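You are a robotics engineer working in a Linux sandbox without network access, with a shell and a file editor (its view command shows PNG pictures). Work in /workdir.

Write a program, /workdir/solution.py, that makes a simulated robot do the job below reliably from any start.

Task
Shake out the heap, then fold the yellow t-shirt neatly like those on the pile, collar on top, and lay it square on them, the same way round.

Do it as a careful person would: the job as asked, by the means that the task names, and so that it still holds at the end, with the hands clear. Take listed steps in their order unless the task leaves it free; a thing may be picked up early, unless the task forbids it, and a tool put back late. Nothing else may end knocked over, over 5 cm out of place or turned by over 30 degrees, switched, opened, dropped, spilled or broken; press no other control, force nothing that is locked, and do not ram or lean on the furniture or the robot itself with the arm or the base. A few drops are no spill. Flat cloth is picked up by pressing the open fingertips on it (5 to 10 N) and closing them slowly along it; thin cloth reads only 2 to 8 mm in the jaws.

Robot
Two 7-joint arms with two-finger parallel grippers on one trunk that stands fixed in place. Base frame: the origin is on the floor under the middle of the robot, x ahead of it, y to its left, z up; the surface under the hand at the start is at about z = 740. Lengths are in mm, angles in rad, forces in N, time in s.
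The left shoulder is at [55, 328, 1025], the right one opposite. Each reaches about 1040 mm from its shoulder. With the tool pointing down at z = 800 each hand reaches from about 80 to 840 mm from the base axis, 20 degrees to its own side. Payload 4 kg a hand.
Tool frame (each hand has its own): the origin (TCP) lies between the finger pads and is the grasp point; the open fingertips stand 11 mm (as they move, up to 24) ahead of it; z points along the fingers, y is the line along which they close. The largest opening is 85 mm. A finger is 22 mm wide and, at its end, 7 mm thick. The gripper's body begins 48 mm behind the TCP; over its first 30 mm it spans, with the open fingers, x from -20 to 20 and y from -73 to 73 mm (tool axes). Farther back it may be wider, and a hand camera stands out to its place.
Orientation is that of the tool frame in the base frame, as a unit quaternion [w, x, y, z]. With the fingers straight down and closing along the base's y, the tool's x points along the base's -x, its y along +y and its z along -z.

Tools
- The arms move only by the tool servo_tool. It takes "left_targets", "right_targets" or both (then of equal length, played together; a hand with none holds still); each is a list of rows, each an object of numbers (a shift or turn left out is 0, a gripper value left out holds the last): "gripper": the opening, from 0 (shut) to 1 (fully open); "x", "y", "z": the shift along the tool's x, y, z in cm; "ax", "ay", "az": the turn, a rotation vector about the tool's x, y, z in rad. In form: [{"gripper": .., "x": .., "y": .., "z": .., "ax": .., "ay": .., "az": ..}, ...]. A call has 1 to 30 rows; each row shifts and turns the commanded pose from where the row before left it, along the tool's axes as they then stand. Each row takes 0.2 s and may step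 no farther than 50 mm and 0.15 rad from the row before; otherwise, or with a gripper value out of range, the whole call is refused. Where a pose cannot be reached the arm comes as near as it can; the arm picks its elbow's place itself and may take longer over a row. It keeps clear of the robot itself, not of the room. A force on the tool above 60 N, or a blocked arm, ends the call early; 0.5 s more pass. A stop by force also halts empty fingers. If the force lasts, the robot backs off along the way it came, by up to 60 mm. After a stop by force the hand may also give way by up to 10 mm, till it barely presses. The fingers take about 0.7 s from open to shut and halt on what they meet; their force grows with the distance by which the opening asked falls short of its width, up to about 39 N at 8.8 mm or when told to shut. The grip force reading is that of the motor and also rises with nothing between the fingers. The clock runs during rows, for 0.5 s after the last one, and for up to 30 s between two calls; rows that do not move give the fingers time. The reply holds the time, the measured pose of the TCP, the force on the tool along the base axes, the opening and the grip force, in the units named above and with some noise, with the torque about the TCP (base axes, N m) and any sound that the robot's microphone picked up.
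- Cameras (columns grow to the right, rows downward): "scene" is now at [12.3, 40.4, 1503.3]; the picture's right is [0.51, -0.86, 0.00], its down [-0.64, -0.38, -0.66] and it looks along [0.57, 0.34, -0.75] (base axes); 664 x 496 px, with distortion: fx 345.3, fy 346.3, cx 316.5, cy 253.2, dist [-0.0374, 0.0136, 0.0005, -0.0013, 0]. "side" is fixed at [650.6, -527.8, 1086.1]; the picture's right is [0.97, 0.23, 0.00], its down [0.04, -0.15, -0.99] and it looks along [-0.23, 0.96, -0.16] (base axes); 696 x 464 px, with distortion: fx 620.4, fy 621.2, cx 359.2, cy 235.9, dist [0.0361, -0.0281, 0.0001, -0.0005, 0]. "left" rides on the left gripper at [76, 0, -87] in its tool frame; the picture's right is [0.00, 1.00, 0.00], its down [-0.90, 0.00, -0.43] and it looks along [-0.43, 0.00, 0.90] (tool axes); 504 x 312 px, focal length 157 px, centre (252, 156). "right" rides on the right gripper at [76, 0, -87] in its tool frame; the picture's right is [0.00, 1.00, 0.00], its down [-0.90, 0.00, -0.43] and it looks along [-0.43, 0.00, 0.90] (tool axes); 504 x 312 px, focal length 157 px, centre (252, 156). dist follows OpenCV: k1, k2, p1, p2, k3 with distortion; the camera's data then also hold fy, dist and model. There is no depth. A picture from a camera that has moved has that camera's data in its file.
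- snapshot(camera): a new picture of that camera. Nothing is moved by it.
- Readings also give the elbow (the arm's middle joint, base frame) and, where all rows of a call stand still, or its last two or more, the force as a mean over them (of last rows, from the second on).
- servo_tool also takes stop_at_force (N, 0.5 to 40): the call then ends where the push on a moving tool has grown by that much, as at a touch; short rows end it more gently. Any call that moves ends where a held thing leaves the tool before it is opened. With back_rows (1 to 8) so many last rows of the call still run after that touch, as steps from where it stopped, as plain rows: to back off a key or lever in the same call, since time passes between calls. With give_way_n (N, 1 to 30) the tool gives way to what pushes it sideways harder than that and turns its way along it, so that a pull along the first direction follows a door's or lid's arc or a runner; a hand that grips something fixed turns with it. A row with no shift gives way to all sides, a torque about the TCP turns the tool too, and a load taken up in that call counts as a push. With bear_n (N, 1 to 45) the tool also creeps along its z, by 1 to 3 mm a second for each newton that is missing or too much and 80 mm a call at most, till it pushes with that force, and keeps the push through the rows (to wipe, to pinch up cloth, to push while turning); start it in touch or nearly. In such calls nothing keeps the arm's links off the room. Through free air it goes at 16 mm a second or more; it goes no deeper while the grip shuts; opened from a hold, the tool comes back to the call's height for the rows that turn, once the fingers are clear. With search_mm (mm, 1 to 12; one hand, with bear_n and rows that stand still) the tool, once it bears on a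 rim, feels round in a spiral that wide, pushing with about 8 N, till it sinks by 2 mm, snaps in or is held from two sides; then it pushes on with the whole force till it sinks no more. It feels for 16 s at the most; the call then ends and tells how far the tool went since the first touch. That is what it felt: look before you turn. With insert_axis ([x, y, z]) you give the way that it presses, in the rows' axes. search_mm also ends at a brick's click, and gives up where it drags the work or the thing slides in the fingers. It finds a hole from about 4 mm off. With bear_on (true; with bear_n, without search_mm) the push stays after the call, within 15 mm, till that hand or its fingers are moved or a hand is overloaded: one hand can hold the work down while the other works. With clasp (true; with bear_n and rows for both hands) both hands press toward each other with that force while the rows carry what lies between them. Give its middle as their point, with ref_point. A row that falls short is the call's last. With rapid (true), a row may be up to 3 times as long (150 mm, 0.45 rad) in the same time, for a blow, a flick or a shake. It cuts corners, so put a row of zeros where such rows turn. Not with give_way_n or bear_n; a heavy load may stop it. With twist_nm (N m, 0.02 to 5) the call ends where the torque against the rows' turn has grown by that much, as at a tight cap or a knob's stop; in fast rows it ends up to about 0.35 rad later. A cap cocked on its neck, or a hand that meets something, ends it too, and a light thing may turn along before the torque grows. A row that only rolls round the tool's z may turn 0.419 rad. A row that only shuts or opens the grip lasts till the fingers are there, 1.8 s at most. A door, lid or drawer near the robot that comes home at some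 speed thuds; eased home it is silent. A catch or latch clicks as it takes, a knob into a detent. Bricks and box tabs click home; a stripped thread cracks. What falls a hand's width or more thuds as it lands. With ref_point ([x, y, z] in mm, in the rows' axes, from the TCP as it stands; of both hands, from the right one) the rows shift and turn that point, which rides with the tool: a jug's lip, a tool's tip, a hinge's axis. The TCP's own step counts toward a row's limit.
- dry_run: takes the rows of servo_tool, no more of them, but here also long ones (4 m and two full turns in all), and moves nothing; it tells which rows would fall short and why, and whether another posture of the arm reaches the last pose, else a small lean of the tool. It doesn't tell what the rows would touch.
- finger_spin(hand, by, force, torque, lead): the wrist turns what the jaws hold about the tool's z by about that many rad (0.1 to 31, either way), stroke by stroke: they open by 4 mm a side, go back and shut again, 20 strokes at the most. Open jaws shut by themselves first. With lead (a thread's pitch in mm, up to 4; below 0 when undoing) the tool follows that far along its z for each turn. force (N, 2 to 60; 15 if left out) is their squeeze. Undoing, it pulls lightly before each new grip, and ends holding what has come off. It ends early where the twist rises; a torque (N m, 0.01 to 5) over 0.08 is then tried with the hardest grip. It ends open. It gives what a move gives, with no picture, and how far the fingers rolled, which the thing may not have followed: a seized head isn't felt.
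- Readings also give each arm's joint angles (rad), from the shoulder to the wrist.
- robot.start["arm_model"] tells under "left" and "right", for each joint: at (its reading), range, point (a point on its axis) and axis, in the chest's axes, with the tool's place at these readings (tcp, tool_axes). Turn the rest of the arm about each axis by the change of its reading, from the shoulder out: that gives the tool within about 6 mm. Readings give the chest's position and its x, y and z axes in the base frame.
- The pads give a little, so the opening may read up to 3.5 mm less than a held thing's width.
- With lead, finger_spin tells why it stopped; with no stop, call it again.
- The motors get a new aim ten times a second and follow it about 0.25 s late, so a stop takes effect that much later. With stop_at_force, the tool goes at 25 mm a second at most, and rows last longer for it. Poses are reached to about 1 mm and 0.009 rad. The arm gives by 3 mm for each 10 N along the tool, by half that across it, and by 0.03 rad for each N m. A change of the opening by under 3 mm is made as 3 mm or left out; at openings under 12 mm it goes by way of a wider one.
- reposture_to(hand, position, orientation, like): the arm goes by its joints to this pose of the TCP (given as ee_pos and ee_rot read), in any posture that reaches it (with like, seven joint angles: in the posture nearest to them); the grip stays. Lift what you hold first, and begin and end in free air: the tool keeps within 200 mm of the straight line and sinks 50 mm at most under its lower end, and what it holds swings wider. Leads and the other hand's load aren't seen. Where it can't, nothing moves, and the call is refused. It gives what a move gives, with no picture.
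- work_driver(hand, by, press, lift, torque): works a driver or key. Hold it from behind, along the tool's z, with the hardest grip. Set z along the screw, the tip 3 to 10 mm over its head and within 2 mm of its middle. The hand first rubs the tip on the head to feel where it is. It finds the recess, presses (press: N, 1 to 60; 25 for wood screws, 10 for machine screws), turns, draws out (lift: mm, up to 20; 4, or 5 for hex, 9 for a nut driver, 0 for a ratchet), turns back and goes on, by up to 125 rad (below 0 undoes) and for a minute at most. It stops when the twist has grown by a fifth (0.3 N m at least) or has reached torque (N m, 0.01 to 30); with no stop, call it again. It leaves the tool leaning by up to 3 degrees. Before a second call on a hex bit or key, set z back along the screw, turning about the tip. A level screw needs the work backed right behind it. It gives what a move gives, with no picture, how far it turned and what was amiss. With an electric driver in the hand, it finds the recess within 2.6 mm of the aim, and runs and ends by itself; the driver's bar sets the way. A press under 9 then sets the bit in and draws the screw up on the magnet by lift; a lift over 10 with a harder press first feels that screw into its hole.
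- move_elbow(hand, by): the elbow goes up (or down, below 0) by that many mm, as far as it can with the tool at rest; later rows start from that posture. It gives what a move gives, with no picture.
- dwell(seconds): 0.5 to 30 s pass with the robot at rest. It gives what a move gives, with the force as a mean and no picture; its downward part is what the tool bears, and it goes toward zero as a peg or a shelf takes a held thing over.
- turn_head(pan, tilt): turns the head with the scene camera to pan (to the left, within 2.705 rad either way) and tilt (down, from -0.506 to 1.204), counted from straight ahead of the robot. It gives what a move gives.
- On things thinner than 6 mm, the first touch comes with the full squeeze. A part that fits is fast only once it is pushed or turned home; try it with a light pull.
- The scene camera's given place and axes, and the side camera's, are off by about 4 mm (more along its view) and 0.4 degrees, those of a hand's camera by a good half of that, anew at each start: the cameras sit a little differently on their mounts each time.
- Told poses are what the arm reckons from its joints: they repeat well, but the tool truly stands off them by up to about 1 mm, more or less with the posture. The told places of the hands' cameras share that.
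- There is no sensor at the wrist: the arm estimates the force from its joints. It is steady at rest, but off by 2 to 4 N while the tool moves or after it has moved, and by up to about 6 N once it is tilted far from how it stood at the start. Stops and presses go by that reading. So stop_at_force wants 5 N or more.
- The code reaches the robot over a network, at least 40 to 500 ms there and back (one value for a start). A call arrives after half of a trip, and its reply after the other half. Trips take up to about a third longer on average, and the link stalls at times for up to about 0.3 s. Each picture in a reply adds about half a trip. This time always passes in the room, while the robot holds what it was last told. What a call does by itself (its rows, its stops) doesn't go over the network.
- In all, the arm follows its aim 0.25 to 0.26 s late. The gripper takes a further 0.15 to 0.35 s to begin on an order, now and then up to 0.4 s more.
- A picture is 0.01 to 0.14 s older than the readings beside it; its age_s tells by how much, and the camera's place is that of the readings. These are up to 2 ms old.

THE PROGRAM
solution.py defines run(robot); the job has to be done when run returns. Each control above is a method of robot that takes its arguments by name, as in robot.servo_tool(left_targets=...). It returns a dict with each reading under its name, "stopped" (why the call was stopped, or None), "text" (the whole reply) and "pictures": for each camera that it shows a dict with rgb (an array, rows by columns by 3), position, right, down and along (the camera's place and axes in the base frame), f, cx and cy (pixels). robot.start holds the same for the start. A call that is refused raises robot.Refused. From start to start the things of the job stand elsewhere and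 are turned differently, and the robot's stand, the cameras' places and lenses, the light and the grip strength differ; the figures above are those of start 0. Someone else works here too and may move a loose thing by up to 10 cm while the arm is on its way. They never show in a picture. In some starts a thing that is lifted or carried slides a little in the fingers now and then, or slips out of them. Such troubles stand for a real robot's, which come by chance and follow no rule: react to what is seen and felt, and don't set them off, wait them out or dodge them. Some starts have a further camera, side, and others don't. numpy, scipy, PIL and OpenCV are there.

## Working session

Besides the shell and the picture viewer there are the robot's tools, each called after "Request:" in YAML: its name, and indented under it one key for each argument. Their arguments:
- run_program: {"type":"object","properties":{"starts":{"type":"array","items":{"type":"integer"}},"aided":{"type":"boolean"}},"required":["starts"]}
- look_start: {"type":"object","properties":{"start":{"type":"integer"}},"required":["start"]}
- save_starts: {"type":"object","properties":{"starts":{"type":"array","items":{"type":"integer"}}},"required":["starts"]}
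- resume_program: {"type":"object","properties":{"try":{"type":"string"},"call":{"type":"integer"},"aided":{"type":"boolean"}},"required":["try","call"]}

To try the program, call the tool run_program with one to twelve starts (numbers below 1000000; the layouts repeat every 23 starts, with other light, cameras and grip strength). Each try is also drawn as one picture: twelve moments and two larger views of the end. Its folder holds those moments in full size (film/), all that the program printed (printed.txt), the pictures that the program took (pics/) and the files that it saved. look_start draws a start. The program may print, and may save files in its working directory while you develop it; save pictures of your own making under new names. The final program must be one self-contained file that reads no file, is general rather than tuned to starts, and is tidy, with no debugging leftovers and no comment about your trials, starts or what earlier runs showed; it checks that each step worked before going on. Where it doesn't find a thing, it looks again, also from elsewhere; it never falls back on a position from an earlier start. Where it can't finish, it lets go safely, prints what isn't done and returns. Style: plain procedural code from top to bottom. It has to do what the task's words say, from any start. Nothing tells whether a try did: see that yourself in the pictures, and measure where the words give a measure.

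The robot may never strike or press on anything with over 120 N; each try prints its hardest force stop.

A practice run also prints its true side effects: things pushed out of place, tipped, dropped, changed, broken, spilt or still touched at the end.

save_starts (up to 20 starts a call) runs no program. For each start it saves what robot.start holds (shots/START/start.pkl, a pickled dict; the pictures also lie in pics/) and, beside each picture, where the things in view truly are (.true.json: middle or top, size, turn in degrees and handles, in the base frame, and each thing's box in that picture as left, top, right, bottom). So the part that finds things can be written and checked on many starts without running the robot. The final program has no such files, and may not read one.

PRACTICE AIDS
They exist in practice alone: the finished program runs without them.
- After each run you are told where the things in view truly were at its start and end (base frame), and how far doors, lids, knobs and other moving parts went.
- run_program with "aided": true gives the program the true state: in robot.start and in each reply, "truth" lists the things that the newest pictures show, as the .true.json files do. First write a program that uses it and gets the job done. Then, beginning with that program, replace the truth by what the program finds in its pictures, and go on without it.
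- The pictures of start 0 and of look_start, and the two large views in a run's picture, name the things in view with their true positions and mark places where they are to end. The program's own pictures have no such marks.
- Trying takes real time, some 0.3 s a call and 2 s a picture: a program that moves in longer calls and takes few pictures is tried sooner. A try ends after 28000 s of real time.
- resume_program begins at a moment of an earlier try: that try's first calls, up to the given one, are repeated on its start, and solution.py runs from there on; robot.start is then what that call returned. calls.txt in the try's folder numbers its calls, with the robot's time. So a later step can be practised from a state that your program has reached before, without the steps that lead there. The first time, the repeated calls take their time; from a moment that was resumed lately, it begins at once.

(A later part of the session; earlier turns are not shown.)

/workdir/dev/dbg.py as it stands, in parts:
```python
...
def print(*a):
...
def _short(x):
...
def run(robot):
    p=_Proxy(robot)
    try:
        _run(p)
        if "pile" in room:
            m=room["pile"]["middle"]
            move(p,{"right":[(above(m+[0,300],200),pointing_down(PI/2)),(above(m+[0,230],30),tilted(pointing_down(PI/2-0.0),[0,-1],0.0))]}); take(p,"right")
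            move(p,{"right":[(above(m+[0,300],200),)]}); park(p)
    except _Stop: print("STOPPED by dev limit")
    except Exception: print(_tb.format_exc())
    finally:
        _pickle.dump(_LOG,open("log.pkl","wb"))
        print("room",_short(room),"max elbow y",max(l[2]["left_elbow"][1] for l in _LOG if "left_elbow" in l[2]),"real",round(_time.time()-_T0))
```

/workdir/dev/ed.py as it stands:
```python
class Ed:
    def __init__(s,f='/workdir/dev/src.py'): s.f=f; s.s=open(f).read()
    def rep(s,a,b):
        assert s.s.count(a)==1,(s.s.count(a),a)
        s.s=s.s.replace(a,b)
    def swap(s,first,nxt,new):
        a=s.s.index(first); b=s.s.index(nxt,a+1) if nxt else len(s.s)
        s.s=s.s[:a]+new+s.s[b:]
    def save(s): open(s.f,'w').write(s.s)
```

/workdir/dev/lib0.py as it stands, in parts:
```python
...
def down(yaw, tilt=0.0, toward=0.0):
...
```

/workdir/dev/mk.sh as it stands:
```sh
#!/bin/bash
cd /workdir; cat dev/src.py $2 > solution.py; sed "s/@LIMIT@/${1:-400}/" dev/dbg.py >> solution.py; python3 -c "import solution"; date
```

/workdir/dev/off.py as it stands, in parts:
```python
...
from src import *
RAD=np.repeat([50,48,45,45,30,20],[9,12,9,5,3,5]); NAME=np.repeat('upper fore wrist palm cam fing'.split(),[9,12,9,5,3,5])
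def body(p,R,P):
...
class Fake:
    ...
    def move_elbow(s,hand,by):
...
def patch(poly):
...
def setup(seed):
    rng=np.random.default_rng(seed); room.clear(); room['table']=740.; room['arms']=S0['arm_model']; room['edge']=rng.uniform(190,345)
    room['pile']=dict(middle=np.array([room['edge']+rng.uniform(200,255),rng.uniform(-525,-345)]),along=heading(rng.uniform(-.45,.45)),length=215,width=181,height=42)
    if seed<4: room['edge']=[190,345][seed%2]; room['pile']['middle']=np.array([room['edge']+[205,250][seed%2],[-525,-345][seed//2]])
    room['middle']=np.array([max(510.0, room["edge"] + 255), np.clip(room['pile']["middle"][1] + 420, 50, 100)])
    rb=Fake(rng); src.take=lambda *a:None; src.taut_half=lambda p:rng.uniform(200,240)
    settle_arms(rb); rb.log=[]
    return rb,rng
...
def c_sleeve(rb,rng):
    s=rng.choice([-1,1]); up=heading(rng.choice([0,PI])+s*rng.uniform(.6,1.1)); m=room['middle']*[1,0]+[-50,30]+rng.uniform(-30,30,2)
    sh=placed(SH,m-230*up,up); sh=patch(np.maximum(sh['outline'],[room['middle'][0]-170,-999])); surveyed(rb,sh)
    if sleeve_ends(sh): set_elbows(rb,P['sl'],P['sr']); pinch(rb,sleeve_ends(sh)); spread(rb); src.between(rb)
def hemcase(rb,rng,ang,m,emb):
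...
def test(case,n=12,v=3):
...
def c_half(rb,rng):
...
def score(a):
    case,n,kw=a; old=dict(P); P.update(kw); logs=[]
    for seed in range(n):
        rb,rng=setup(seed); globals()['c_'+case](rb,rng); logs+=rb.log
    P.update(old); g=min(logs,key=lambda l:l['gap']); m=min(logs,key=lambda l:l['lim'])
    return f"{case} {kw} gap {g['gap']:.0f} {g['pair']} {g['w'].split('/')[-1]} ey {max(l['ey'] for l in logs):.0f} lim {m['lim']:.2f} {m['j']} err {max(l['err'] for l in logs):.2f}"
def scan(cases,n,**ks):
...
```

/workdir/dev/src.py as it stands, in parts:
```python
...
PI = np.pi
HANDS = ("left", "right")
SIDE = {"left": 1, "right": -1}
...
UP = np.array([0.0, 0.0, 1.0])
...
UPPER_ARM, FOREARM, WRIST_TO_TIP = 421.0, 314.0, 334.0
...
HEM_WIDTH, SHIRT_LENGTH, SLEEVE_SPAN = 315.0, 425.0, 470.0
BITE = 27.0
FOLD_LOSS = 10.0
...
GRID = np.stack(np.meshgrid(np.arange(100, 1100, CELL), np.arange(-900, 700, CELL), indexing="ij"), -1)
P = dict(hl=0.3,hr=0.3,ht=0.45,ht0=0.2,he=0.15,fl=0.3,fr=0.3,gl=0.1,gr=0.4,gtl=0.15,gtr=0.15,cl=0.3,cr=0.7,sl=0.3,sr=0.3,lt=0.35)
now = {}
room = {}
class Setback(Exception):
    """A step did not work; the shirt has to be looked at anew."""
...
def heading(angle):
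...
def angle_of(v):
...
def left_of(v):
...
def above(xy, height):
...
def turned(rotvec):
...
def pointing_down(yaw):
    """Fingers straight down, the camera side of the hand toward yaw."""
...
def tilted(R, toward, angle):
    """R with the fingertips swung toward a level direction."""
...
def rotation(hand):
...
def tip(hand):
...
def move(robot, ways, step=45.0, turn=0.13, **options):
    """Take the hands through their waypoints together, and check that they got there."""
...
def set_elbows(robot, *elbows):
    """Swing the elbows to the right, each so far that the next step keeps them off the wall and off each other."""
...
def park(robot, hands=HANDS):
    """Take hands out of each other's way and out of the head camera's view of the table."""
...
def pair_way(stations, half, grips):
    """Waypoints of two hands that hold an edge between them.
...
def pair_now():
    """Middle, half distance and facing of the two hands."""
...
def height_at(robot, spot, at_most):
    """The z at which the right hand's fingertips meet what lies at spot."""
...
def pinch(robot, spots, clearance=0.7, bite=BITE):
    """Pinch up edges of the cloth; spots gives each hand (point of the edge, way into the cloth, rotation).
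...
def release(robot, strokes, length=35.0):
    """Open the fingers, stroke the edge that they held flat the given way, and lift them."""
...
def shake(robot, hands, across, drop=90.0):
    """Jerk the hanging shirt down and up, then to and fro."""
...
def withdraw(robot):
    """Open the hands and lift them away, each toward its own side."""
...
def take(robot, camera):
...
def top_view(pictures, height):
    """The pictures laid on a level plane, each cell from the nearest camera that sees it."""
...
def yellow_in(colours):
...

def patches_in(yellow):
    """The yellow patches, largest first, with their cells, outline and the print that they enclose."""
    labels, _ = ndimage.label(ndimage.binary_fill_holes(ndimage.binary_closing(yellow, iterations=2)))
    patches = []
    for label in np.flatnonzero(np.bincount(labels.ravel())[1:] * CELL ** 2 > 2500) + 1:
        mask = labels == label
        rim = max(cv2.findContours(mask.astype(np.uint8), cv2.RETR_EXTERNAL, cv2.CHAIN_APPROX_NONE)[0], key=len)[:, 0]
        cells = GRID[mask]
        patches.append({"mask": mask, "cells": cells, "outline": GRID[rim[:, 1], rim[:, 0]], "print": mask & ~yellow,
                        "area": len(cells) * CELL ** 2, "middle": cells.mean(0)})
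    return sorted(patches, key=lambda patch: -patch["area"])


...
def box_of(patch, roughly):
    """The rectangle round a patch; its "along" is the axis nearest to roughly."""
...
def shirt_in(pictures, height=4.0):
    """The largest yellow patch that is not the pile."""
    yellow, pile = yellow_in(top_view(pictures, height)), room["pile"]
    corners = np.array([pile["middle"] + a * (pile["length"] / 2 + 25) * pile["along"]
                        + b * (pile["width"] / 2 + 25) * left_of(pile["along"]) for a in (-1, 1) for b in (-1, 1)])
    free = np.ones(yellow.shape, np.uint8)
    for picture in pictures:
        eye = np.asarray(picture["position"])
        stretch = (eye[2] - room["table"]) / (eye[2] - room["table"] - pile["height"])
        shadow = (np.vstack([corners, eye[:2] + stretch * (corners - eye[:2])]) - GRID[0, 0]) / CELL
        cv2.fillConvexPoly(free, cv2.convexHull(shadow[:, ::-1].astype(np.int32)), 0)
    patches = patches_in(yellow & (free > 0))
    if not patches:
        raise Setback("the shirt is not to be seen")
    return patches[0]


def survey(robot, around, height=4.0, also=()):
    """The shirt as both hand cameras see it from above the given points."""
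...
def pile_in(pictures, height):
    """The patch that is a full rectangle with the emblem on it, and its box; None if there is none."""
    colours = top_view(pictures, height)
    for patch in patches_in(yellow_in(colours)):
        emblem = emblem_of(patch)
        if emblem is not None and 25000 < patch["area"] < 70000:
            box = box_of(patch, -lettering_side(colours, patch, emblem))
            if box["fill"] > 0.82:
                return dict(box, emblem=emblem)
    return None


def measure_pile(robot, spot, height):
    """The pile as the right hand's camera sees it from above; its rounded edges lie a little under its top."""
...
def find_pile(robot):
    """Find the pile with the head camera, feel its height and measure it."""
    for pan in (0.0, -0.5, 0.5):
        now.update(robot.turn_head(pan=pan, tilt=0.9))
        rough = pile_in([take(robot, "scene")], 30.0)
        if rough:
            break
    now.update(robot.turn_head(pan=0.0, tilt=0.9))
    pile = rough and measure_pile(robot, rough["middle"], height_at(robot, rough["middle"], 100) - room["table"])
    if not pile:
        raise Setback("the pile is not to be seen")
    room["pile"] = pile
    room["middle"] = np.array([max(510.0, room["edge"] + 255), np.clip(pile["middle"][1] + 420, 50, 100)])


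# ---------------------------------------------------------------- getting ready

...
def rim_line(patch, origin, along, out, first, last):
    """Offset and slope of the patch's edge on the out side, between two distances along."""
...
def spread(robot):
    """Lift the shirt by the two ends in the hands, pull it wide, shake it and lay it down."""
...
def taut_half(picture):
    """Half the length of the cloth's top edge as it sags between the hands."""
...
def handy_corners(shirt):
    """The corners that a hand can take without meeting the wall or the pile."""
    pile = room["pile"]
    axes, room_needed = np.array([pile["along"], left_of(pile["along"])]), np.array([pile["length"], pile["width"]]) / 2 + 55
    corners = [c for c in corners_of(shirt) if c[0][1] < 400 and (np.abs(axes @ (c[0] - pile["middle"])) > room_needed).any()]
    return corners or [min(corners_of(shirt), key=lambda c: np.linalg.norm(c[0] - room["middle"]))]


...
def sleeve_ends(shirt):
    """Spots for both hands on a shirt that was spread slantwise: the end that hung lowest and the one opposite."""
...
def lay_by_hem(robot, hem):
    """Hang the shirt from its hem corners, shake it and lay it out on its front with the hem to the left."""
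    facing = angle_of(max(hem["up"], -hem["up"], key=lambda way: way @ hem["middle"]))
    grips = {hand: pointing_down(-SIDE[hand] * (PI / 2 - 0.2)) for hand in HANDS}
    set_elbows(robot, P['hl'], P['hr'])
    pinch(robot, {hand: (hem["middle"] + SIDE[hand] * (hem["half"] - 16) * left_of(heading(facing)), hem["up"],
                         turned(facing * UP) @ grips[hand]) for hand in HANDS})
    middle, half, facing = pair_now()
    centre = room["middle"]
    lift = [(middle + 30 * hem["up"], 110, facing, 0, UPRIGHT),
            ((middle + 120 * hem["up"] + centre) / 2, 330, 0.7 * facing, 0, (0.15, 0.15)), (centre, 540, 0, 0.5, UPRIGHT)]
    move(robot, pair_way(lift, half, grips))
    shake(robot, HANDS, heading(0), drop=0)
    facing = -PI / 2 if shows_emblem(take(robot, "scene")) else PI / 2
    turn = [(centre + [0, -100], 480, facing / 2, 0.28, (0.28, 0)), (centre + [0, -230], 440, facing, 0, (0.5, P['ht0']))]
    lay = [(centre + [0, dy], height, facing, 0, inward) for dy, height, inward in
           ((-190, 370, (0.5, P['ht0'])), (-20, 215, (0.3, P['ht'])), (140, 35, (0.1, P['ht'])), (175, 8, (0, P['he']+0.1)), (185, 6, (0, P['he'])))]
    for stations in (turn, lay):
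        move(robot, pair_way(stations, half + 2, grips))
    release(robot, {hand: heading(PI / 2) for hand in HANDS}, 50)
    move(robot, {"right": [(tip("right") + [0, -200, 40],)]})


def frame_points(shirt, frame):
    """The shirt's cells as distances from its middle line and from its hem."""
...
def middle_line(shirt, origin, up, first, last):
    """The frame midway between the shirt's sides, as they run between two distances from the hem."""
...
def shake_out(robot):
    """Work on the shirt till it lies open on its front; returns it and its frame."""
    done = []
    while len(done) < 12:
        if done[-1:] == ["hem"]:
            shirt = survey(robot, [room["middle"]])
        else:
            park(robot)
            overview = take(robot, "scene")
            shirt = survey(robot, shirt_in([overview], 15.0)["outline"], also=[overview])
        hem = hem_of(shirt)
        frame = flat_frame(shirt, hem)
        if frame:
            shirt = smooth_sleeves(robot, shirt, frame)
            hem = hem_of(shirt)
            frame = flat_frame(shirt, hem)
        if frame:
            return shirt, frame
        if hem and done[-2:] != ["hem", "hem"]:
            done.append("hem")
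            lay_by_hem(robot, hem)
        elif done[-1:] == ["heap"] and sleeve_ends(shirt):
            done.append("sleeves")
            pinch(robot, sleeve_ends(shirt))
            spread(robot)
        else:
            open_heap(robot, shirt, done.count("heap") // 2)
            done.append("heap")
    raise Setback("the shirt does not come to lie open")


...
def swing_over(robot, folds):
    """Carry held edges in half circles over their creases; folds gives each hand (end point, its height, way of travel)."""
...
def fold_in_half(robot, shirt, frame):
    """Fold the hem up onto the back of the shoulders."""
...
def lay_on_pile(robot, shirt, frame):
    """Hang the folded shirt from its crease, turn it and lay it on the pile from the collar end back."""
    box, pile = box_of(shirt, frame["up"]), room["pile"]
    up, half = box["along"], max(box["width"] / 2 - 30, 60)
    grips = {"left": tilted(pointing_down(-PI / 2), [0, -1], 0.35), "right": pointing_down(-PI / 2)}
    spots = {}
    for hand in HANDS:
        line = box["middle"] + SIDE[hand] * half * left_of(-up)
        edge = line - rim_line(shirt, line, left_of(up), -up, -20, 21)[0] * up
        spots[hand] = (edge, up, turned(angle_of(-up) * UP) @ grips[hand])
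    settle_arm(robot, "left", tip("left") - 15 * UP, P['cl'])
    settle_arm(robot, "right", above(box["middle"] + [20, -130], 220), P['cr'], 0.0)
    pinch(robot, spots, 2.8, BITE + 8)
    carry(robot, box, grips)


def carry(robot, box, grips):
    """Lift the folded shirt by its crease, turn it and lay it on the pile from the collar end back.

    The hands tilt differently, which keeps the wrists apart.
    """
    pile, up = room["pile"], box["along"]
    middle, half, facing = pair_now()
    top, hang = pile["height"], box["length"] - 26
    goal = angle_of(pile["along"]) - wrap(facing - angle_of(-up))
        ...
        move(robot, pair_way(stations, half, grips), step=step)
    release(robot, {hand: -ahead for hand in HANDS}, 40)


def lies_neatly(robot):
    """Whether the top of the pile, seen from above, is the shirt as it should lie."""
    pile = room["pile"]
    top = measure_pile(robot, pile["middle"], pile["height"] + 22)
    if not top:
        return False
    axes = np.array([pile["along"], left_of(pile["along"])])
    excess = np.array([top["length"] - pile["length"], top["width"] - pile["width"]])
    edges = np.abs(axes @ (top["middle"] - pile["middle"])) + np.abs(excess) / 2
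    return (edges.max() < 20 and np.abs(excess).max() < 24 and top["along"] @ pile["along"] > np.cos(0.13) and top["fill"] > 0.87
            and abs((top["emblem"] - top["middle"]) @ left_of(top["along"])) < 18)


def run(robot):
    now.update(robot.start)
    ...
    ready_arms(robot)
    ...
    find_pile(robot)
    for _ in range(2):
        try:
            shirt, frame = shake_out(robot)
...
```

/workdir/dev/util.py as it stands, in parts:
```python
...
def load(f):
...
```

```bash
cd /workdir/dev && sed -i 's/RAD=np.repeat(\[50,48,45,45,30,20\]/RAD=np.repeat([45,48,45,40,-2,5]/' off.py && python3 - <<'E'
from ed import Ed
e=Ed()
e.rep('(length + 5) * way + 85 * UP','(length + 5) * way + 45 * UP')
e.rep('lt=0.35)','lt=0.35,early=0.3)')
e.swap('def swing_over','def fold_side','''def swing_over(robot, folds):
    """Carry held edges in half circles over their creases.

    folds gives each hand (end point, its height, way of travel, the stretch of the way in which the hand tilts back).
    """
    ways = {}
    for hand, (end, rest, way, stretch) in folds.items():
        start, R = tip(hand)[:2], rotation(hand)
        rise, tilt = 0.425 * np.linalg.norm(end - start), 0.6 + np.arcsin(R[:2, 2] @ way)
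        ways[hand] = [(above(start + (end - start) * (1 - np.cos(PI * t)) / 2, 8 + (rest - 8) * t + rise * np.sin(PI * t)),
                       tilted(R, -way, np.interp(t, stretch, (0, tilt)))) for t in np.linspace(0.1, 1, 10)]
    move(robot, ways)
    release(robot, {hand: fold[2] for hand, fold in folds.items()})


''')
e.rep('* out, rest, -out)','* out, rest, -out, (0.3, 1))')
e.rep('folds[hand] = (end, 26, up)','folds[hand] = (end, 26, up, (0.55, 1) if hand == "left" else (0, P["early"]))')
e.rep('+ [0, -200, 40]','+ [0, -200, 80]')
e.save()
E
export OMP_NUM_THREADS=1; time python3 -c "
from off import *
scan('hem',4,hl=[-0.15,0.1],he=[0.15,0.3])
scan('hemback hemleft hemany',8,hl=[-0.15,0.1],he=[0.25])
scan('half',4,gl=[-0.4,-0.2],gr=[0.3,0.45],gtr=[0.05,0.15],early=[0.4])
scan('half',4,gl=[-0.3],gr=[0.4],gtl=[0.05,0.15,0.3],early=[0.25,0.5])
scan('sides',4,fl=[0,0.2],fr=[-0.2,0,0.2])
"
```

```text
hem {'hl': -0.15, 'he': 0.15} gap 27 fore-fore release:308 ey 374 lim 0.25 l7 err 0.26
hem {'hl': -0.15, 'he': 0.3} gap 67 fore-fore release:308 ey 374 lim 0.25 l7 err 0.20
hem {'hl': 0.1, 'he': 0.15} gap 14 fore-fore release:308 ey 342 lim 0.15 l7 err 0.26
hem {'hl': 0.1, 'he': 0.3} gap 51 fore-fore release:308 ey 342 lim 0.15 l7 err 0.20
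hemback {'hl': -0.15, 'he': 0.25} gap 88 cam-cam release:308 ey 361 lim 0.21 r6 err 0.25
hemback {'hl': 0.1, 'he': 0.25} gap 88 cam-cam release:308 ey 342 lim 0.21 r6 err 0.25
hemleft {'hl': -0.15, 'he': 0.25} gap 40 fore-fore release:308 ey 343 lim 0.18 l7 err 0.23
hemleft {'hl': 0.1, 'he': 0.25} gap 23 fore-fore release:308 ey 347 lim 0.03 l7 err 0.23
hemany {'hl': -0.15, 'he': 0.25} gap 52 fore-fore release:308 ey 364 lim 0.21 r6 err 0.23
hemany {'hl': 0.1, 'he': 0.25} gap 36 fore-fore release:308 ey 346 lim 0.08 l7 err 0.23
half {'gl': -0.4, 'gr': 0.3, 'gtr': 0.05, 'early': 0.4} gap 10 fore-fore pinch:293 ey 362 lim 0.08 r7 err 0.20
half {'gl': -0.4, 'gr': 0.3, 'gtr': 0.15, 'early': 0.4} gap 9 fore-fore pinch:293 ey 362 lim 0.13 r7 err 0.26
half {'gl': -0.4, 'gr': 0.45, 'gtr': 0.05, 'early': 0.4} gap 10 fore-fore pinch:293 ey 362 lim 0.19 r7 err 0.21
half {'gl': -0.4, 'gr': 0.45, 'gtr': 0.15, 'early': 0.4} gap 9 fore-fore pinch:293 ey 362 lim 0.16 r4 err 0.32
half {'gl': -0.2, 'gr': 0.3, 'gtr': 0.05, 'early': 0.4} gap -1 fore-fore pinch:293 ey 337 lim 0.08 r7 err 0.20
half {'gl': -0.2, 'gr': 0.3, 'gtr': 0.15, 'early': 0.4} gap -1 fore-fore pinch:293 ey 337 lim 0.13 r7 err 0.26
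half {'gl': -0.2, 'gr': 0.45, 'gtr': 0.05, 'early': 0.4} gap -1 fore-fore pinch:293 ey 337 lim 0.19 r7 err 0.21
half {'gl': -0.2, 'gr': 0.45, 'gtr': 0.15, 'early': 0.4} gap -1 fore-fore pinch:293 ey 337 lim 0.16 r4 err 0.32
half {'gl': -0.3, 'gr': 0.4, 'gtl': 0.05, 'early': 0.25} gap 8 fore-fore pinch:293 ey 350 lim 0.16 r4 err 0.32
half {'gl': -0.3, 'gr': 0.4, 'gtl': 0.05, 'early': 0.5} gap 8 fore-fore pinch:293 ey 350 lim 0.17 r4 err 0.28
half {'gl': -0.3, 'gr': 0.4, 'gtl': 0.15, 'early': 0.25} gap 4 fore-fore pinch:293 ey 350 lim 0.16 r4 err 0.32
half {'gl': -0.3, 'gr': 0.4, 'gtl': 0.15, 'early': 0.5} gap 4 fore-fore pinch:293 ey 350 lim 0.17 r4 err 0.28
half {'gl': -0.3, 'gr': 0.4, 'gtl': 0.3, 'early': 0.25} gap -17 fore-fore pinch:293 ey 350 lim 0.16 r4 err 0.32
half {'gl': -0.3, 'gr': 0.4, 'gtl': 0.3, 'early': 0.5} gap -17 fore-fore pinch:293 ey 350 lim 0.17 r4 err 0.28
sides {'fl': 0, 'fr': -0.2} gap 150 cam-cam swing_over:768 ey 326 lim 0.15 l4 err 0.35
sides {'fl': 0, 'fr': 0} gap 150 cam-cam swing_over:768 ey 326 lim 0.15 l4 err 0.35
sides {'fl': 0, 'fr': 0.2} gap 150 cam-cam swing_over:768 ey 326 lim 0.15 l4 err 0.34
sides {'fl': 0.2, 'fr': -0.2} gap 150 cam-cam swing_over:768 ey 315 lim 0.15 l4 err 0.35
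sides {'fl': 0.2, 'fr': 0} gap 150 cam-cam swing_over:768 ey 315 lim 0.15 l4 err 0.35
sides {'fl': 0.2, 'fr': 0.2} gap 150 cam-cam swing_over:768 ey 315 lim 0.15 l4 err 0.34
real	0m25.038s
user	0m45.682s
sys	0m0.302s
```

```bash
cd /workdir/dev && python3 - <<'E'
from ed import Ed
e=Ed()
e.rep('def pinch(robot, spots, clearance=0.7, bite=BITE):','def pinch(robot, spots, clearance=0.7, bite=BITE, approach=70.0):')
e.rep('for gap in (70, 14, 4, 0)','for gap in (approach, 14, 4, 0)')
e.rep('''    pinch(robot, spots, 1.4, BITE + 3)''','''    move(robot, {hand: [(above(edge + ahead * up, 60), R)] for (hand, (edge, _, R)), ahead in zip(spots.items(), (0, 110))})
    pinch(robot, spots, 1.4, BITE + 3, 35)''')
e.save()
E
export OMP_NUM_THREADS=1; time python3 -c "
from off import *
P.update(gl=-0.35,gr=0.45,gtr=0.05,early=0.3)
scan('half',4,gtl=[-0.1,0,0.15],gtr=[0.05,0.15],gr=[0.4])
L=test(c_half,4)
for l in L:
  if l['gap']<45 and l['seed']==3: print(l['w'],round(l['gap']),l['pl'].round(),l['pr'].round(),l['ql'],l['qr'][2].round(2))
"
```

```text
half {'gtl': -0.1, 'gtr': 0.05, 'gr': 0.4} gap -14 fore-fore pinch:293 ey 356 lim 0.18 r7 err 0.21
half {'gtl': -0.1, 'gtr': 0.15, 'gr': 0.4} gap 2 fore-wrist release:308 ey 356 lim 0.16 r4 err 0.33
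half {'gtl': 0, 'gtr': 0.05, 'gr': 0.4} gap 4 fore-fore pinch:293 ey 356 lim 0.18 r7 err 0.21
half {'gtl': 0, 'gtr': 0.15, 'gr': 0.4} gap 18 fore-fore pinch:293 ey 356 lim 0.16 r4 err 0.33
half {'gtl': 0.15, 'gtr': 0.05, 'gr': 0.4} gap 18 fore-fore pinch:293 ey 356 lim 0.18 r7 err 0.21
half {'gtl': 0.15, 'gtr': 0.15, 'gr': 0.4} gap 19 fore-fore pinch:293 ey 356 lim 0.16 r4 err 0.33
== c_half right elbow y -645.0
  gap 17.77 fore-fore fold_in_half:813/pinch:293 n=4 seed1 L[664 268 799] R[531 252 801] q3 0.0 -0.6
  gap 25.94 fore-fore fold_in_half:813/pinch:294 n=2 seed0 L[585 239 778] R[454 233 777] q3 0.1 -0.6
  gap 27.49 wrist-wrist fold_in_half:814/swing_over:769/release:308 n=4 seed0 L[ 592 -165  794] R[ 471 -180  791] q3 0.3 -1.1
fold_in_half:813/pinch:293 37 [655. 296. 815.] [524. 220. 817.] [ 0.06  1.01  0.03  0.99 -0.03  1.3  -0.05] -0.66
fold_in_half:813/pinch:293 30 [655. 294. 807.] [523. 253. 811.] [ 0.06  1.02  0.03  0.99 -0.03  1.28 -0.05] -0.65
fold_in_half:813/pinch:293 28 [655. 293. 799.] [522. 287. 804.] [ 0.07  1.03  0.03  1.   -0.03  1.27 -0.06] -0.64
fold_in_half:813/pinch:293 34 [655. 293. 778.] [522. 287. 783.] [ 0.07  1.05  0.03  1.01 -0.03  1.23 -0.05] -0.64
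fold_in_half:813/pinch:293 37 [655. 293. 768.] [522. 287. 773.] [ 0.07  1.07  0.03  1.02 -0.03  1.21 -0.05] -0.63
fold_in_half:813/pinch:293 38 [655. 293. 764.] [522. 287. 769.] [ 0.07  1.07  0.03  1.02 -0.04  1.2  -0.05] -0.63
fold_in_half:813/pinch:294 39 [655. 290. 765.] [522. 284. 769.] [ 0.07  1.07  0.03  1.02 -0.04  1.2  -0.06] -0.63
fold_in_half:813/pinch:294 39 [655. 286. 766.] [522. 280. 770.] [ 0.07  1.07  0.03  1.01 -0.04  1.21 -0.06] -0.63
fold_in_half:813/pinch:294 40 [655. 281. 767.] [522. 275. 770.] [ 0.08  1.07  0.02  1.01 -0.04  1.21 -0.07] -0.63
fold_in_half:813/pinch:294 41 [656. 275. 767.] [522. 269. 769.] [ 0.09  1.07  0.02  1.01 -0.04  1.21 -0.08] -0.63
fold_in_half:813/pinch:294 43 [656. 271. 767.] [522. 264. 768.] [ 0.1   1.07  0.02  1.   -0.04  1.21 -0.09] -0.63
fold_in_half:813/pinch:294 43 [656. 268. 767.] [522. 262. 768.] [ 0.1   1.07  0.02  1.   -0.04  1.21 -0.09] -0.63
fold_in_half:813/pinch:294 43 [656. 268. 769.] [522. 262. 770.] [ 0.1   1.07  0.02  1.   -0.04  1.22 -0.09] -0.63
fold_in_half:813/pinch:294 40 [656. 268. 779.] [522. 262. 780.] [ 0.1   1.06  0.02  1.   -0.04  1.24 -0.09] -0.63
fold_in_half:814/swing_over:768 40 [650. -97. 812.] [ 526. -108.  809.] [ 0.8   1.23  0.2   0.52  0.13  1.33 -0.74] -0.98
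fold_in_half:814/swing_over:768 33 [ 650. -103.  788.] [ 526. -112.  785.] [ 0.83  1.28  0.22  0.51  0.15  1.31 -0.76] -0.93
fold_in_half:814/swing_over:769/release:308 32 [ 650. -105.  788.] [ 526. -114.  785.] [ 0.83  1.28  0.22  0.52  0.15  1.3  -0.77] -0.93
fold_in_half:814/swing_over:769/release:308 32 [ 650. -106.  788.] [ 526. -116.  785.] [ 0.83  1.28  0.22  0.52  0.15  1.3  -0.77] -0.93
fold_in_half:814/swing_over:769/release:308 32 [ 650. -108.  788.] [ 526. -118.  785.] [ 0.83  1.28  0.22  0.52  0.15  1.3  -0.77] -0.93
fold_in_half:814/swing_over:769/release:308 31 [ 649. -119.  790.] [ 527. -130.  787.] [ 0.84  1.27  0.22  0.52  0.15  1.28 -0.78] -0.96
fold_in_half:814/swing_over:769/release:308 30 [ 649. -136.  794.] [ 527. -147.  791.] [ 0.86  1.27  0.22  0.52  0.15  1.25 -0.79] -0.99
fold_in_half:814/swing_over:769/release:308 29 [ 648. -141.  833.] [ 527. -152.  830.] [ 0.87  1.22  0.22  0.52  0.15  1.28 -0.78] -1.1
real	0m4.594s
user	0m7.499s
sys	0m0.108s
```

```bash
cd /workdir/dev && export OMP_NUM_THREADS=1; time python3 -c "
from off import *
import off
P.update(gl=-0.3,gr=0.4,early=0.3)
class X(Exception): pass
def so(*a): raise X()
src.swing_over=so
def c_p(rb,rng):
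    try: c_half(rb,rng)
    except X: pass
off.c_p=c_p
scan('p',6,gtl=[0,0.15],gtr=[0.15,0.3,0.45,0.6])
"
```

```text
p {'gtl': 0, 'gtr': 0.15} gap 14 fore-fore pinch:293 ey 350 lim 0.48 r6 err 0.23
p {'gtl': 0, 'gtr': 0.3} gap 39 fore-fore pinch:293 ey 350 lim 0.48 r6 err 0.21
p {'gtl': 0, 'gtr': 0.45} gap 38 upper-fore pinch:293 ey 350 lim 0.48 r6 err 0.23
p {'gtl': 0, 'gtr': 0.6} gap 23 upper-fore pinch:293 ey 350 lim 0.48 r6 err 0.20
p {'gtl': 0.15, 'gtr': 0.15} gap 17 fore-fore pinch:293 ey 350 lim 0.48 r6 err 0.23
p {'gtl': 0.15, 'gtr': 0.3} gap 34 fore-fore pinch:293 ey 350 lim 0.48 r6 err 0.21
p {'gtl': 0.15, 'gtr': 0.45} gap 20 upper-fore pinch:293 ey 350 lim 0.48 r6 err 0.23
p {'gtl': 0.15, 'gtr': 0.6} gap 10 upper-fore pinch:293 ey 350 lim 0.48 r6 err 0.20
real	0m3.931s
user	0m7.006s
sys	0m0.120s
```

```bash
cd /workdir/dev && python3 - <<'E'
from ed import Ed
e=Ed()
e.swap('def swing_over','def fold_side','''def swing_over(robot, folds, way):
    """Carry held edges the given way in half circles over their creases.

    folds gives each hand (end point, its height, upright rotation, the stretch of the way in which it tilts back).
    """
    ways = {}
    for hand, (end, rest, upright, stretch) in folds.items():
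        start, R = tip(hand)[:2], rotation(hand)
        rise, turn = 0.425 * np.linalg.norm(end - start), Rotation.from_matrix(R.T @ tilted(upright, -way, 0.6)).as_rotvec()
        ways[hand] = [(above(start + (end - start) * (1 - np.cos(PI * t)) / 2, 8 + (rest - 8) * t + rise * np.sin(PI * t)),
                       R @ turned(np.interp(t, stretch, (0, 1)) * turn)) for t in np.linspace(0.1, 1, 10)]
    move(robot, ways)
    release(robot, {hand: way for hand in folds})


''')
e.rep('* out, rest, -out, (0.3, 1))','* out, rest, spots[hand][2], (0.3, 1))')
e.rep('''    pinch(robot, spots)
    swing_over(robot, folds)''','''    pinch(robot, spots)
    swing_over(robot, folds, -out)''')
e.swap('def fold_in_half','    move(robot, {hand: [(tip(hand) + np.append(SIDE[hand] * (40','''def fold_in_half(robot, shirt, frame):
    """Fold the hem up onto the back of the shoulders; the right hand keeps low and tilts early to pass under the left arm."""
    lower, upper = (middle_line(shirt, frame["origin"], frame["up"], *part) for part in ((20, 180), (220, 385)))
    up, length = upper["up"], frame_points(shirt, upper)[1].max()
    crease = length - room["pile"]["length"] + 5
    ready, spots, folds = {}, {}, {}
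    for hand, tilt, ahead, stretch in (("left", P['gtl'], 0, (0.55, 1)), ("right", P['gtr'], 110, (0, 0.3))):
        out, offset = SIDE[hand] * left_of(lower["up"]), max(lower["widths"][0] / 2 - 28, 60)
        line, R = lower["origin"] + offset * out, pointing_down(angle_of(out))
        edge = -rim_line(shirt, line, out, -lower["up"], -20, 21)[0]
        spots[hand] = (line + edge * lower["up"], lower["up"], tilted(R, -out, tilt))
        ready[hand] = [(above(line + ahead * up, 60), spots[hand][2])]
        end = upper["origin"] + SIDE[hand] * offset * left_of(up) + (2 * crease - edge - BITE - 2 * FOLD_LOSS) * up
        folds[hand] = (end, 26, tilted(R, -out, P['ge'+hand[0]]), stretch)
    set_elbows(robot, P['gl'], P['gr'])
    move(robot, ready)
    pinch(robot, spots, 1.4, BITE + 3, 35)
    swing_over(robot, folds, up)
''')
e.swap('P = dict','now = {}','P = dict(hl=0,hr=0.4,ht=0.45,ht0=0.2,he=0.3,fl=0.15,fr=0.1,gl=-0.35,gr=0.4,gtl=0.07,gtr=0.33,gel=0.15,ger=0.15,cl=0.2,cr=0.7,sl=0.3,sr=0.3)\n')
e.save()
E
export OMP_NUM_THREADS=1; time python3 -c "
from off import *
scan('half',6,gel=[0.15,0.25],ger=[0.05,0.12],gr=[0.3,0.45])
scan('carry',6,cl=[0,0.4],cr=[0.5,0.7,0.9])
scan('heap heap2 sleeve',10,sl=[0.3,0.6],sr=[0,0.3])
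"
```

```text
half {'gel': 0.15, 'ger': 0.05, 'gr': 0.3} gap 15 wrist-wrist release:308 ey 356 lim 0.12 r7 err 0.21
half {'gel': 0.15, 'ger': 0.05, 'gr': 0.45} gap 15 wrist-wrist release:308 ey 356 lim 0.21 r4 err 0.22
half {'gel': 0.15, 'ger': 0.12, 'gr': 0.3} gap 23 wrist-wrist release:308 ey 356 lim 0.16 r7 err 0.29
half {'gel': 0.15, 'ger': 0.12, 'gr': 0.45} gap 23 wrist-wrist release:308 ey 356 lim 0.18 r4 err 0.37
half {'gel': 0.25, 'ger': 0.05, 'gr': 0.3} gap 26 wrist-wrist release:308 ey 356 lim 0.12 r7 err 0.21
half {'gel': 0.25, 'ger': 0.05, 'gr': 0.45} gap 26 wrist-wrist release:308 ey 356 lim 0.21 r4 err 0.22
half {'gel': 0.25, 'ger': 0.12, 'gr': 0.3} gap 35 wrist-palm release:308 ey 356 lim 0.16 r7 err 0.29
half {'gel': 0.25, 'ger': 0.12, 'gr': 0.45} gap 35 wrist-palm release:308 ey 356 lim 0.18 r4 err 0.37
carry {'cl': 0, 'cr': 0.5} gap 32 cam-palm pinch:293 ey 313 lim 0.15 r4 err 0.26
carry {'cl': 0, 'cr': 0.7} gap 32 cam-palm pinch:293 ey 313 lim 0.15 r4 err 0.26
carry {'cl': 0, 'cr': 0.9} gap 32 cam-palm pinch:293 ey 313 lim 0.16 r4 err 0.38
carry {'cl': 0.4, 'cr': 0.5} gap 32 cam-palm pinch:293 ey 308 lim 0.15 r4 err 0.37
carry {'cl': 0.4, 'cr': 0.7} gap 32 cam-palm pinch:293 ey 308 lim 0.15 r4 err 0.37
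carry {'cl': 0.4, 'cr': 0.9} gap 32 cam-palm pinch:293 ey 308 lim 0.16 r4 err 0.38
heap {'sl': 0.3, 'sr': 0} gap 202 fing-cam lay_strip:584 ey 343 lim 0.16 r4 err 0.25
heap {'sl': 0.3, 'sr': 0.3} gap 202 fing-cam lay_strip:584 ey 343 lim 0.16 l4 err 0.25
heap {'sl': 0.6, 'sr': 0} gap 184 fore-fore pinch:294 ey 375 lim 0.14 l4 err 0.25
heap {'sl': 0.6, 'sr': 0.3} gap 186 fore-cam look_down:438 ey 375 lim 0.14 l4 err 0.25
heap2 {'sl': 0.3, 'sr': 0} gap 12 wrist-fing lay_strip:584 ey 384 lim 0.13 l6 err 0.25
heap2 {'sl': 0.3, 'sr': 0.3} gap 12 wrist-fing lay_strip:584 ey 384 lim 0.13 l6 err 0.25
heap2 {'sl': 0.6, 'sr': 0} gap 12 wrist-fing lay_strip:584 ey 407 lim 0.12 l6 err 0.26
heap2 {'sl': 0.6, 'sr': 0.3} gap 12 wrist-fing lay_strip:584 ey 407 lim 0.12 l6 err 0.26
sleeve {'sl': 0.3, 'sr': 0} gap 162 fore-fore spread:594 ey 367 lim 0.14 l4 err 0.25
sleeve {'sl': 0.3, 'sr': 0.3} gap 162 fore-fore spread:594 ey 367 lim 0.14 l4 err 0.25
sleeve {'sl': 0.6, 'sr': 0} gap 142 fore-fore spread:594 ey 521 lim 0.15 l4 err 0.28
sleeve {'sl': 0.6, 'sr': 0.3} gap 142 fore-fore spread:594 ey 521 lim 0.15 l4 err 0.28
real	0m42.397s
user	1m21.053s
sys	0m0.190s
```

```bash
cd /workdir/dev && python3 - <<'E'
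from ed import Ed
e=Ed()
e.rep('gr=0.4,gtl=0.07,gtr=0.33,gel=0.15,ger=0.15','gr=0.35,gtl=0.07,gtr=0.33,gel=0.28,ger=0.12')
e.swap('def spread(','def taut_half','''def spread(robot):
    """Lift the shirt by the two ends in the hands, pull it wide, shake it and lay it down."""
    middle, half, facing = pair_now()
    grips, inward = {hand: pointing_down(0.0) for hand in HANDS}, np.array([0.35, 0.35])
    high = np.array([room["middle"][0], max(room["pile"]["middle"][1] + 375, 0)])
    hang = (high, 500, 0, 0.4, inward)
    lift = pair_way([((middle + high) / 2, 300, facing / 2, 0.2, 0.7 * inward), hang], half, grips)
    move(robot, {hand: [(above(tip(hand), 100),)] + lift[hand] for hand in HANDS})
    half = max(half, min(taut_half(take(robot, "scene")), SLEEVE_SPAN / 2) - 12)
    move(robot, pair_way([hang], half, grips))
    shake(robot, HANDS, heading(0))
    lay = [(high + [dx, 0], height, 0, forward, (0.6 + forward) * inward)
           for dx, height, forward in ((230, 380, 0.4), (70, 230, 0.2), (-120, 40, 0), (-160, 25, 0))]
    move(robot, pair_way(lay, half, grips))
    withdraw(robot)


''')
e.rep('((-190, 530), (30, 280)','((-190 if s > 0 else -160, 530), (30, 280)')
e.rep('"left": np.array([470.0, 310.0, 1050.0])','"left": np.array([400.0, 325.0, 1050.0])')
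e.save()
E
export OMP_NUM_THREADS=1; time python3 -c "
from off import *
scan('heap heap2 sleeve',14,sl=[0,0.15,0.3],sr=[0.2])
"; (python3 off.py 24 heap2 fold half carry > a.txt & python3 off.py 24 hem hemback hemleft hemany sides > b.txt; wait); cat a.txt b.txt
```

```text
heap {'sl': 0, 'sr': 0.2} gap 202 fing-cam lay_strip:584 ey 359 lim 0.17 r4 err 0.25
heap {'sl': 0.15, 'sr': 0.2} gap 202 fing-cam lay_strip:584 ey 342 lim 0.17 l4 err 0.25
heap {'sl': 0.3, 'sr': 0.2} gap 202 fing-cam lay_strip:584 ey 352 lim 0.16 l4 err 0.25
heap2 {'sl': 0, 'sr': 0.2} gap 70 wrist-palm lay_strip:584 ey 358 lim 0.15 l4 err 0.25
heap2 {'sl': 0.15, 'sr': 0.2} gap 70 wrist-palm lay_strip:584 ey 379 lim 0.15 l4 err 0.25
heap2 {'sl': 0.3, 'sr': 0.2} gap 70 wrist-palm lay_strip:584 ey 525 lim 0.13 l6 err 0.32
sleeve {'sl': 0, 'sr': 0.2} gap 178 fore-fore spread:594 ey 352 lim 0.16 l4 err 0.24
sleeve {'sl': 0.15, 'sr': 0.2} gap 170 fore-fore spread:594 ey 361 lim 0.16 l4 err 0.24
sleeve {'sl': 0.3, 'sr': 0.2} gap 162 fore-fore spread:594 ey 375 lim 0.15 l4 err 0.24
== c_heap2 right elbow y -423.0
  ey 525.12  park:242 n=1 seed2 L[ 399  325 1074] R[ 469 -399 1074] q3 1.4 -0.8
  ey 477.26  open_heap:644/spread:601/withdraw:328 n=1 seed2 L[349 297 846] R[ 349 -237  846] q3 2.2 -0.5
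  ey 471.79  open_heap:644/spread:600 n=1 seed2 L[513 266 929] R[ 513 -206  929] q3 2.1 -0.4
== c_fold right elbow y -661.0
  gap 30.16 cam-palm lay_on_pile:836/pinch:293 n=3 seed4 L[558  71 860] R[673  37 857] q3 0.6 -0.6
== c_half right elbow y -660.0
== c_carry right elbow y -594.0
  gap 32.00 cam-palm lay_on_pile:836/pinch:293 n=4 seed1 L[560  55 860] R[676  20 856] q3 0.6 -0.6
== c_hem right elbow y -373.0
== c_hemback right elbow y -373.0
== c_hemleft right elbow y -375.0
== c_hemany right elbow y -376.0
== c_sides right elbow y -376.0
real	0m25.493s
user	0m49.190s
sys	0m0.100s
```

```bash
cd /workdir/dev && python3 - <<'E'
from ed import Ed
e=Ed()
e.rep('sl=0.3,sr=0.3','sl=0.0,sr=0.2')
e.rep('np.array([400.0, 325.0, 1050.0])','np.array([440.0, 330.0, 1050.0])')
e.rep('''        part = {hand: path[first''','''        if now["left_elbow"][1] > ELBOW_LIMIT:
            now.update(robot.move_elbow(hand="left", by=150))
        part = {hand: path[first''')
e.rep('UPPER_ARM, FOREARM,','ELBOW_LIMIT = 372.0\nUPPER_ARM, FOREARM,')
e.save()
E
export OMP_NUM_THREADS=1; (python3 off.py 100 heap2 > a.txt & python3 off.py 70 heap sleeve > b.txt; wait); cat a.txt b.txt; python3 - <<'E'
import pickle,glob
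print(sorted((round(pickle.load(open(f,'rb'))['left_elbow'][1])) for f in glob.glob('/workdir/shots/*/start.pkl')))
E
```

```text
== c_heap2 right elbow y -418.0
  ey 392.61  open_heap:643/release:311 n=2 seed36 L[509 385 833] R[ 509  -30 1072] q3 -0.2 -0.2
  ey 380.65  open_heap:647/spread:604/withdraw:331 n=3 seed76 L[409 270 813] R[ 409 -270  813] q3 -0.3 0.1
  ey 376.40  park:245 n=3 seed67 L[ 440  330 1074] R[ 469 -399 1074] q3 -0.6 0.2
== c_heap right elbow y -415.0
  ey 365.59  open_heap:647/spread:604/withdraw:331 n=1 seed19 L[350 270 813] R[ 350 -270  813] q3 -0.2 0.0
== c_sleeve right elbow y -377.0
[67, 69, 74, 81, 112, 116, 116, 130, 131, 137, 137, 138, 140, 142, 143, 146, 148, 153, 157, 217, 225, 320, 347]
```

```bash
cd /workdir/dev && python3 - <<'E'
from ed import Ed
import re
e=Ed()
e.swap('P = dict','now = {}','')
P=dict(hl=0.0,hr=0.4,ht=0.45,ht0=0.2,he=0.3,fl=0.15,fr=0.1,gl=-0.35,gr=0.35,gtl=0.07,gtr=0.33,cl=0.2,cr=0.7,sl=0.0,sr=0.2)
e.rep("P['he']+0.1","0.38")
e.rep('''for hand, tilt, ahead, stretch in (("left", P['gtl'], 0, (0.55, 1)), ("right", P['gtr'], 110, (0, 0.3))):''','''for hand, tilts, ahead, stretch in (("left", (0.07, 0.28), 0, (0.55, 1)), ("right", (0.33, 0.12), 110, (0, 0.3))):''')
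e.rep("tilted(R, -out, tilt))","tilted(R, -out, tilts[0]))"); e.rep("P['ge'+hand[0]]","tilts[1]")
e.s=re.sub(r"P\['(\w+)'\]",lambda m:str(P[m.group(1)]),e.s)
e.rep('''            pinch(robot, sleeve_ends(shirt))''','''            set_elbows(robot, 0.0, 0.2)
            pinch(robot, sleeve_ends(shirt))''')
# print by darkness
e.rep('''def patches_in(yellow):
    """The yellow patches, largest first, with their cells, outline and the print that they enclose."""
''','''def patches_in(colours, within=True):
    """The yellow patches, largest first, with their cells, outline and the dark print that they enclose."""
    yellow, red = yellow_in(colours) & within, colours[..., 0]
''')
e.rep('''        cells = GRID[mask]
        patches.append({"mask": mask, "cells": cells, "outline": GRID[rim[:, 1], rim[:, 0]], "print": mask & ~yellow,''','''        cells, dark = GRID[mask], ~yellow | (red < 0.55 * np.median(red[mask]))
        patches.append({"mask": mask, "cells": cells, "outline": GRID[rim[:, 1], rim[:, 0]], "print": mask & dark,''')
e.rep('''    yellow, pile = yellow_in(top_view(pictures, height)), room["pile"]''','''    pile = room["pile"]''')
e.rep('np.ones(yellow.shape, np.uint8)','np.ones(GRID.shape[:2], np.uint8)')
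e.rep('patches_in(yellow & (free > 0))','patches_in(top_view(pictures, height), free > 0)')
e.rep('patches_in(yellow_in(colours))','patches_in(colours)')
e.rep('return dict(box, emblem=emblem)','return dict(box, emblem=emblem, cells=patch["cells"])')
e.swap('    pile = rough and measure_pile','# ---------------------------------------------------------------- getting ready','''    if not (rough and note_pile(robot, rough["middle"], height_at(robot, rough["middle"], 100) - room["table"])):
        raise Setback("the pile is not to be seen")


def note_pile(robot, spot, height):
    """Measure the pile and choose the place to work beside it; tells whether the pile was there."""
    pile = measure_pile(robot, spot, height)
    if pile:
        room["pile"] = pile
        room["middle"] = np.array([max(510.0, room["edge"] + 255), np.clip(pile["middle"][1] + 420, 50, 100)])
    return bool(pile)


def find_shirt(robot):
    """Look over the table with the head camera, then at the shirt from above; also notes a pile that was moved."""
    park(robot)
    overview = take(robot, "scene")
    pile = pile_in([overview], 30.0)
    if pile and 25 < np.linalg.norm(pile["middle"] - room["pile"]["middle"]) < 150:
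        note_pile(robot, pile["middle"], room["pile"]["height"])
    return survey(robot, shirt_in([overview], 15.0)["outline"], also=[overview])


''')
e.rep('''        if done[-1:] == ["hem"]:
            shirt = survey(robot, [room["middle"]])
        else:
            park(robot)
            overview = take(robot, "scene")
            shirt = survey(robot, shirt_in([overview], 15.0)["outline"], also=[overview])
''','''        shirt = survey(robot, [room["middle"]]) if done[-1:] == ["hem"] else find_shirt(robot)
''')
e.rep('''    box, pile = box_of(shirt, frame["up"]), room["pile"]
''','''    note_pile(robot, room["pile"]["middle"], room["pile"]["height"])
    box = box_of(shirt, frame["up"])
''')
e.rep('''    release(robot, {hand: -ahead for hand in HANDS}, 40)
''','''    leave = ((0, 0, 24), (0, 1, 24), (1, 2, 24), (3, 4, 55), (6, 7, 55), (10, 10, 55), (24, 30, 55), (30, 80, 55))
    move(robot, {hand: [(tip(hand) + np.append(-back * ahead, rise), None, opening) for back, rise, opening in leave]
                 for hand in HANDS})
''')
e.swap('def lies_neatly','def run','''def lies_neatly(robot):
    """Whether the top of the pile, seen from above, is the shirt as it should lie."""
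    pile = room["pile"]
    top = measure_pile(robot, pile["middle"], pile["height"] + 25)
    if not top:
        return False
    sides = np.array([pile["along"], -pile["along"], left_of(pile["along"]), -left_of(pile["along"])]).T
    overhang = np.percentile(top["cells"] @ sides, 99.9, axis=0) - np.percentile(pile["cells"] @ sides, 99.9, axis=0)
    print("overhang", overhang, (top["emblem"] - pile["emblem"]) @ sides)
    return (overhang.max() < 19 and top["along"] @ pile["along"] > np.cos(0.1) and top["fill"] > 0.87
            and abs((top["emblem"] - pile["emblem"]) @ left_of(pile["along"])) < 18)


''')
e.rep('for _ in range(2):\n        try:','for _ in range(3):\n        try:')
e.save()
e=Ed('/workdir/dev/off.py')
e.rep("P['sl'],P['sr']","0,.2"); e.rep("old=dict(P); P.update(kw); ",""); e.rep("P.update(old); ","")
e.rep("src.take=lambda *a:None;","src.take=lambda *a:None; src.pile_in=lambda *a:None;")
e.save()
e=Ed('/workdir/dev/dbg.py')
e.swap('        if "pile" in room:','    except _Stop','''        if "pile" in room:
            m=room["pile"]["middle"]; a=room["pile"]["along"]
            move(p,{"right":[(above(m+200*left_of(a),200),pointing_down(angle_of(a)+PI/2)),(above(m+200*left_of(a),70),tilted(pointing_down(angle_of(a)+PI/2),-left_of(a),0.0))]})
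            move(p,{"right":[(above(m+230*left_of(a),70),pointing_down(angle_of(a))),(above(m+230*left_of(a),40),pointing_down(angle_of(a)-PI/2+0.3))]}); take(p,"right")
            move(p,{"right":[(above(m+[0,300],200),pointing_down(0))]}); park(p)
''')
e.rep('print("room",_short(room)','room.pop("arms",0); print("room",_short(room)')
e.save()
E
grep -n "P\[" src.py; export OMP_NUM_THREADS=1; (python3 off.py 8 heap2 fold half carry > a.txt & python3 off.py 8 hem hemback hemleft hemany sides sleeve > b.txt; wait); cat a.txt b.txt; ./mk.sh 330
```

```text
== c_heap2 right elbow y -399.0
== c_fold right elbow y -651.0
  gap 30.16 cam-palm lay_on_pile:852/pinch:295 n=2 seed4 L[558  71 860] R[673  37 857] q3 0.6 -0.6
== c_half right elbow y -651.0
== c_carry right elbow y -586.0
  gap 32.00 cam-palm lay_on_pile:852/pinch:295 n=2 seed1 L[560  55 860] R[676  20 856] q3 0.6 -0.6
== c_hem right elbow y -373.0
== c_hemback right elbow y -373.0
== c_hemleft right elbow y -375.0
== c_hemany right elbow y -376.0
== c_sides right elbow y -376.0
== c_sleeve right elbow y -377.0
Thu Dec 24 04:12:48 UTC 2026
```

```bash
cd /workdir/dev && python3 - <<'E'
from ed import Ed
e=Ed('/workdir/dev/dbg.py')
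e.swap('        if "pile" in room:','    except _Stop','')
e.save()
E
./mk.sh 380; cp src.py src_021.py
```

```text
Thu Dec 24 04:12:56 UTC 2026
```

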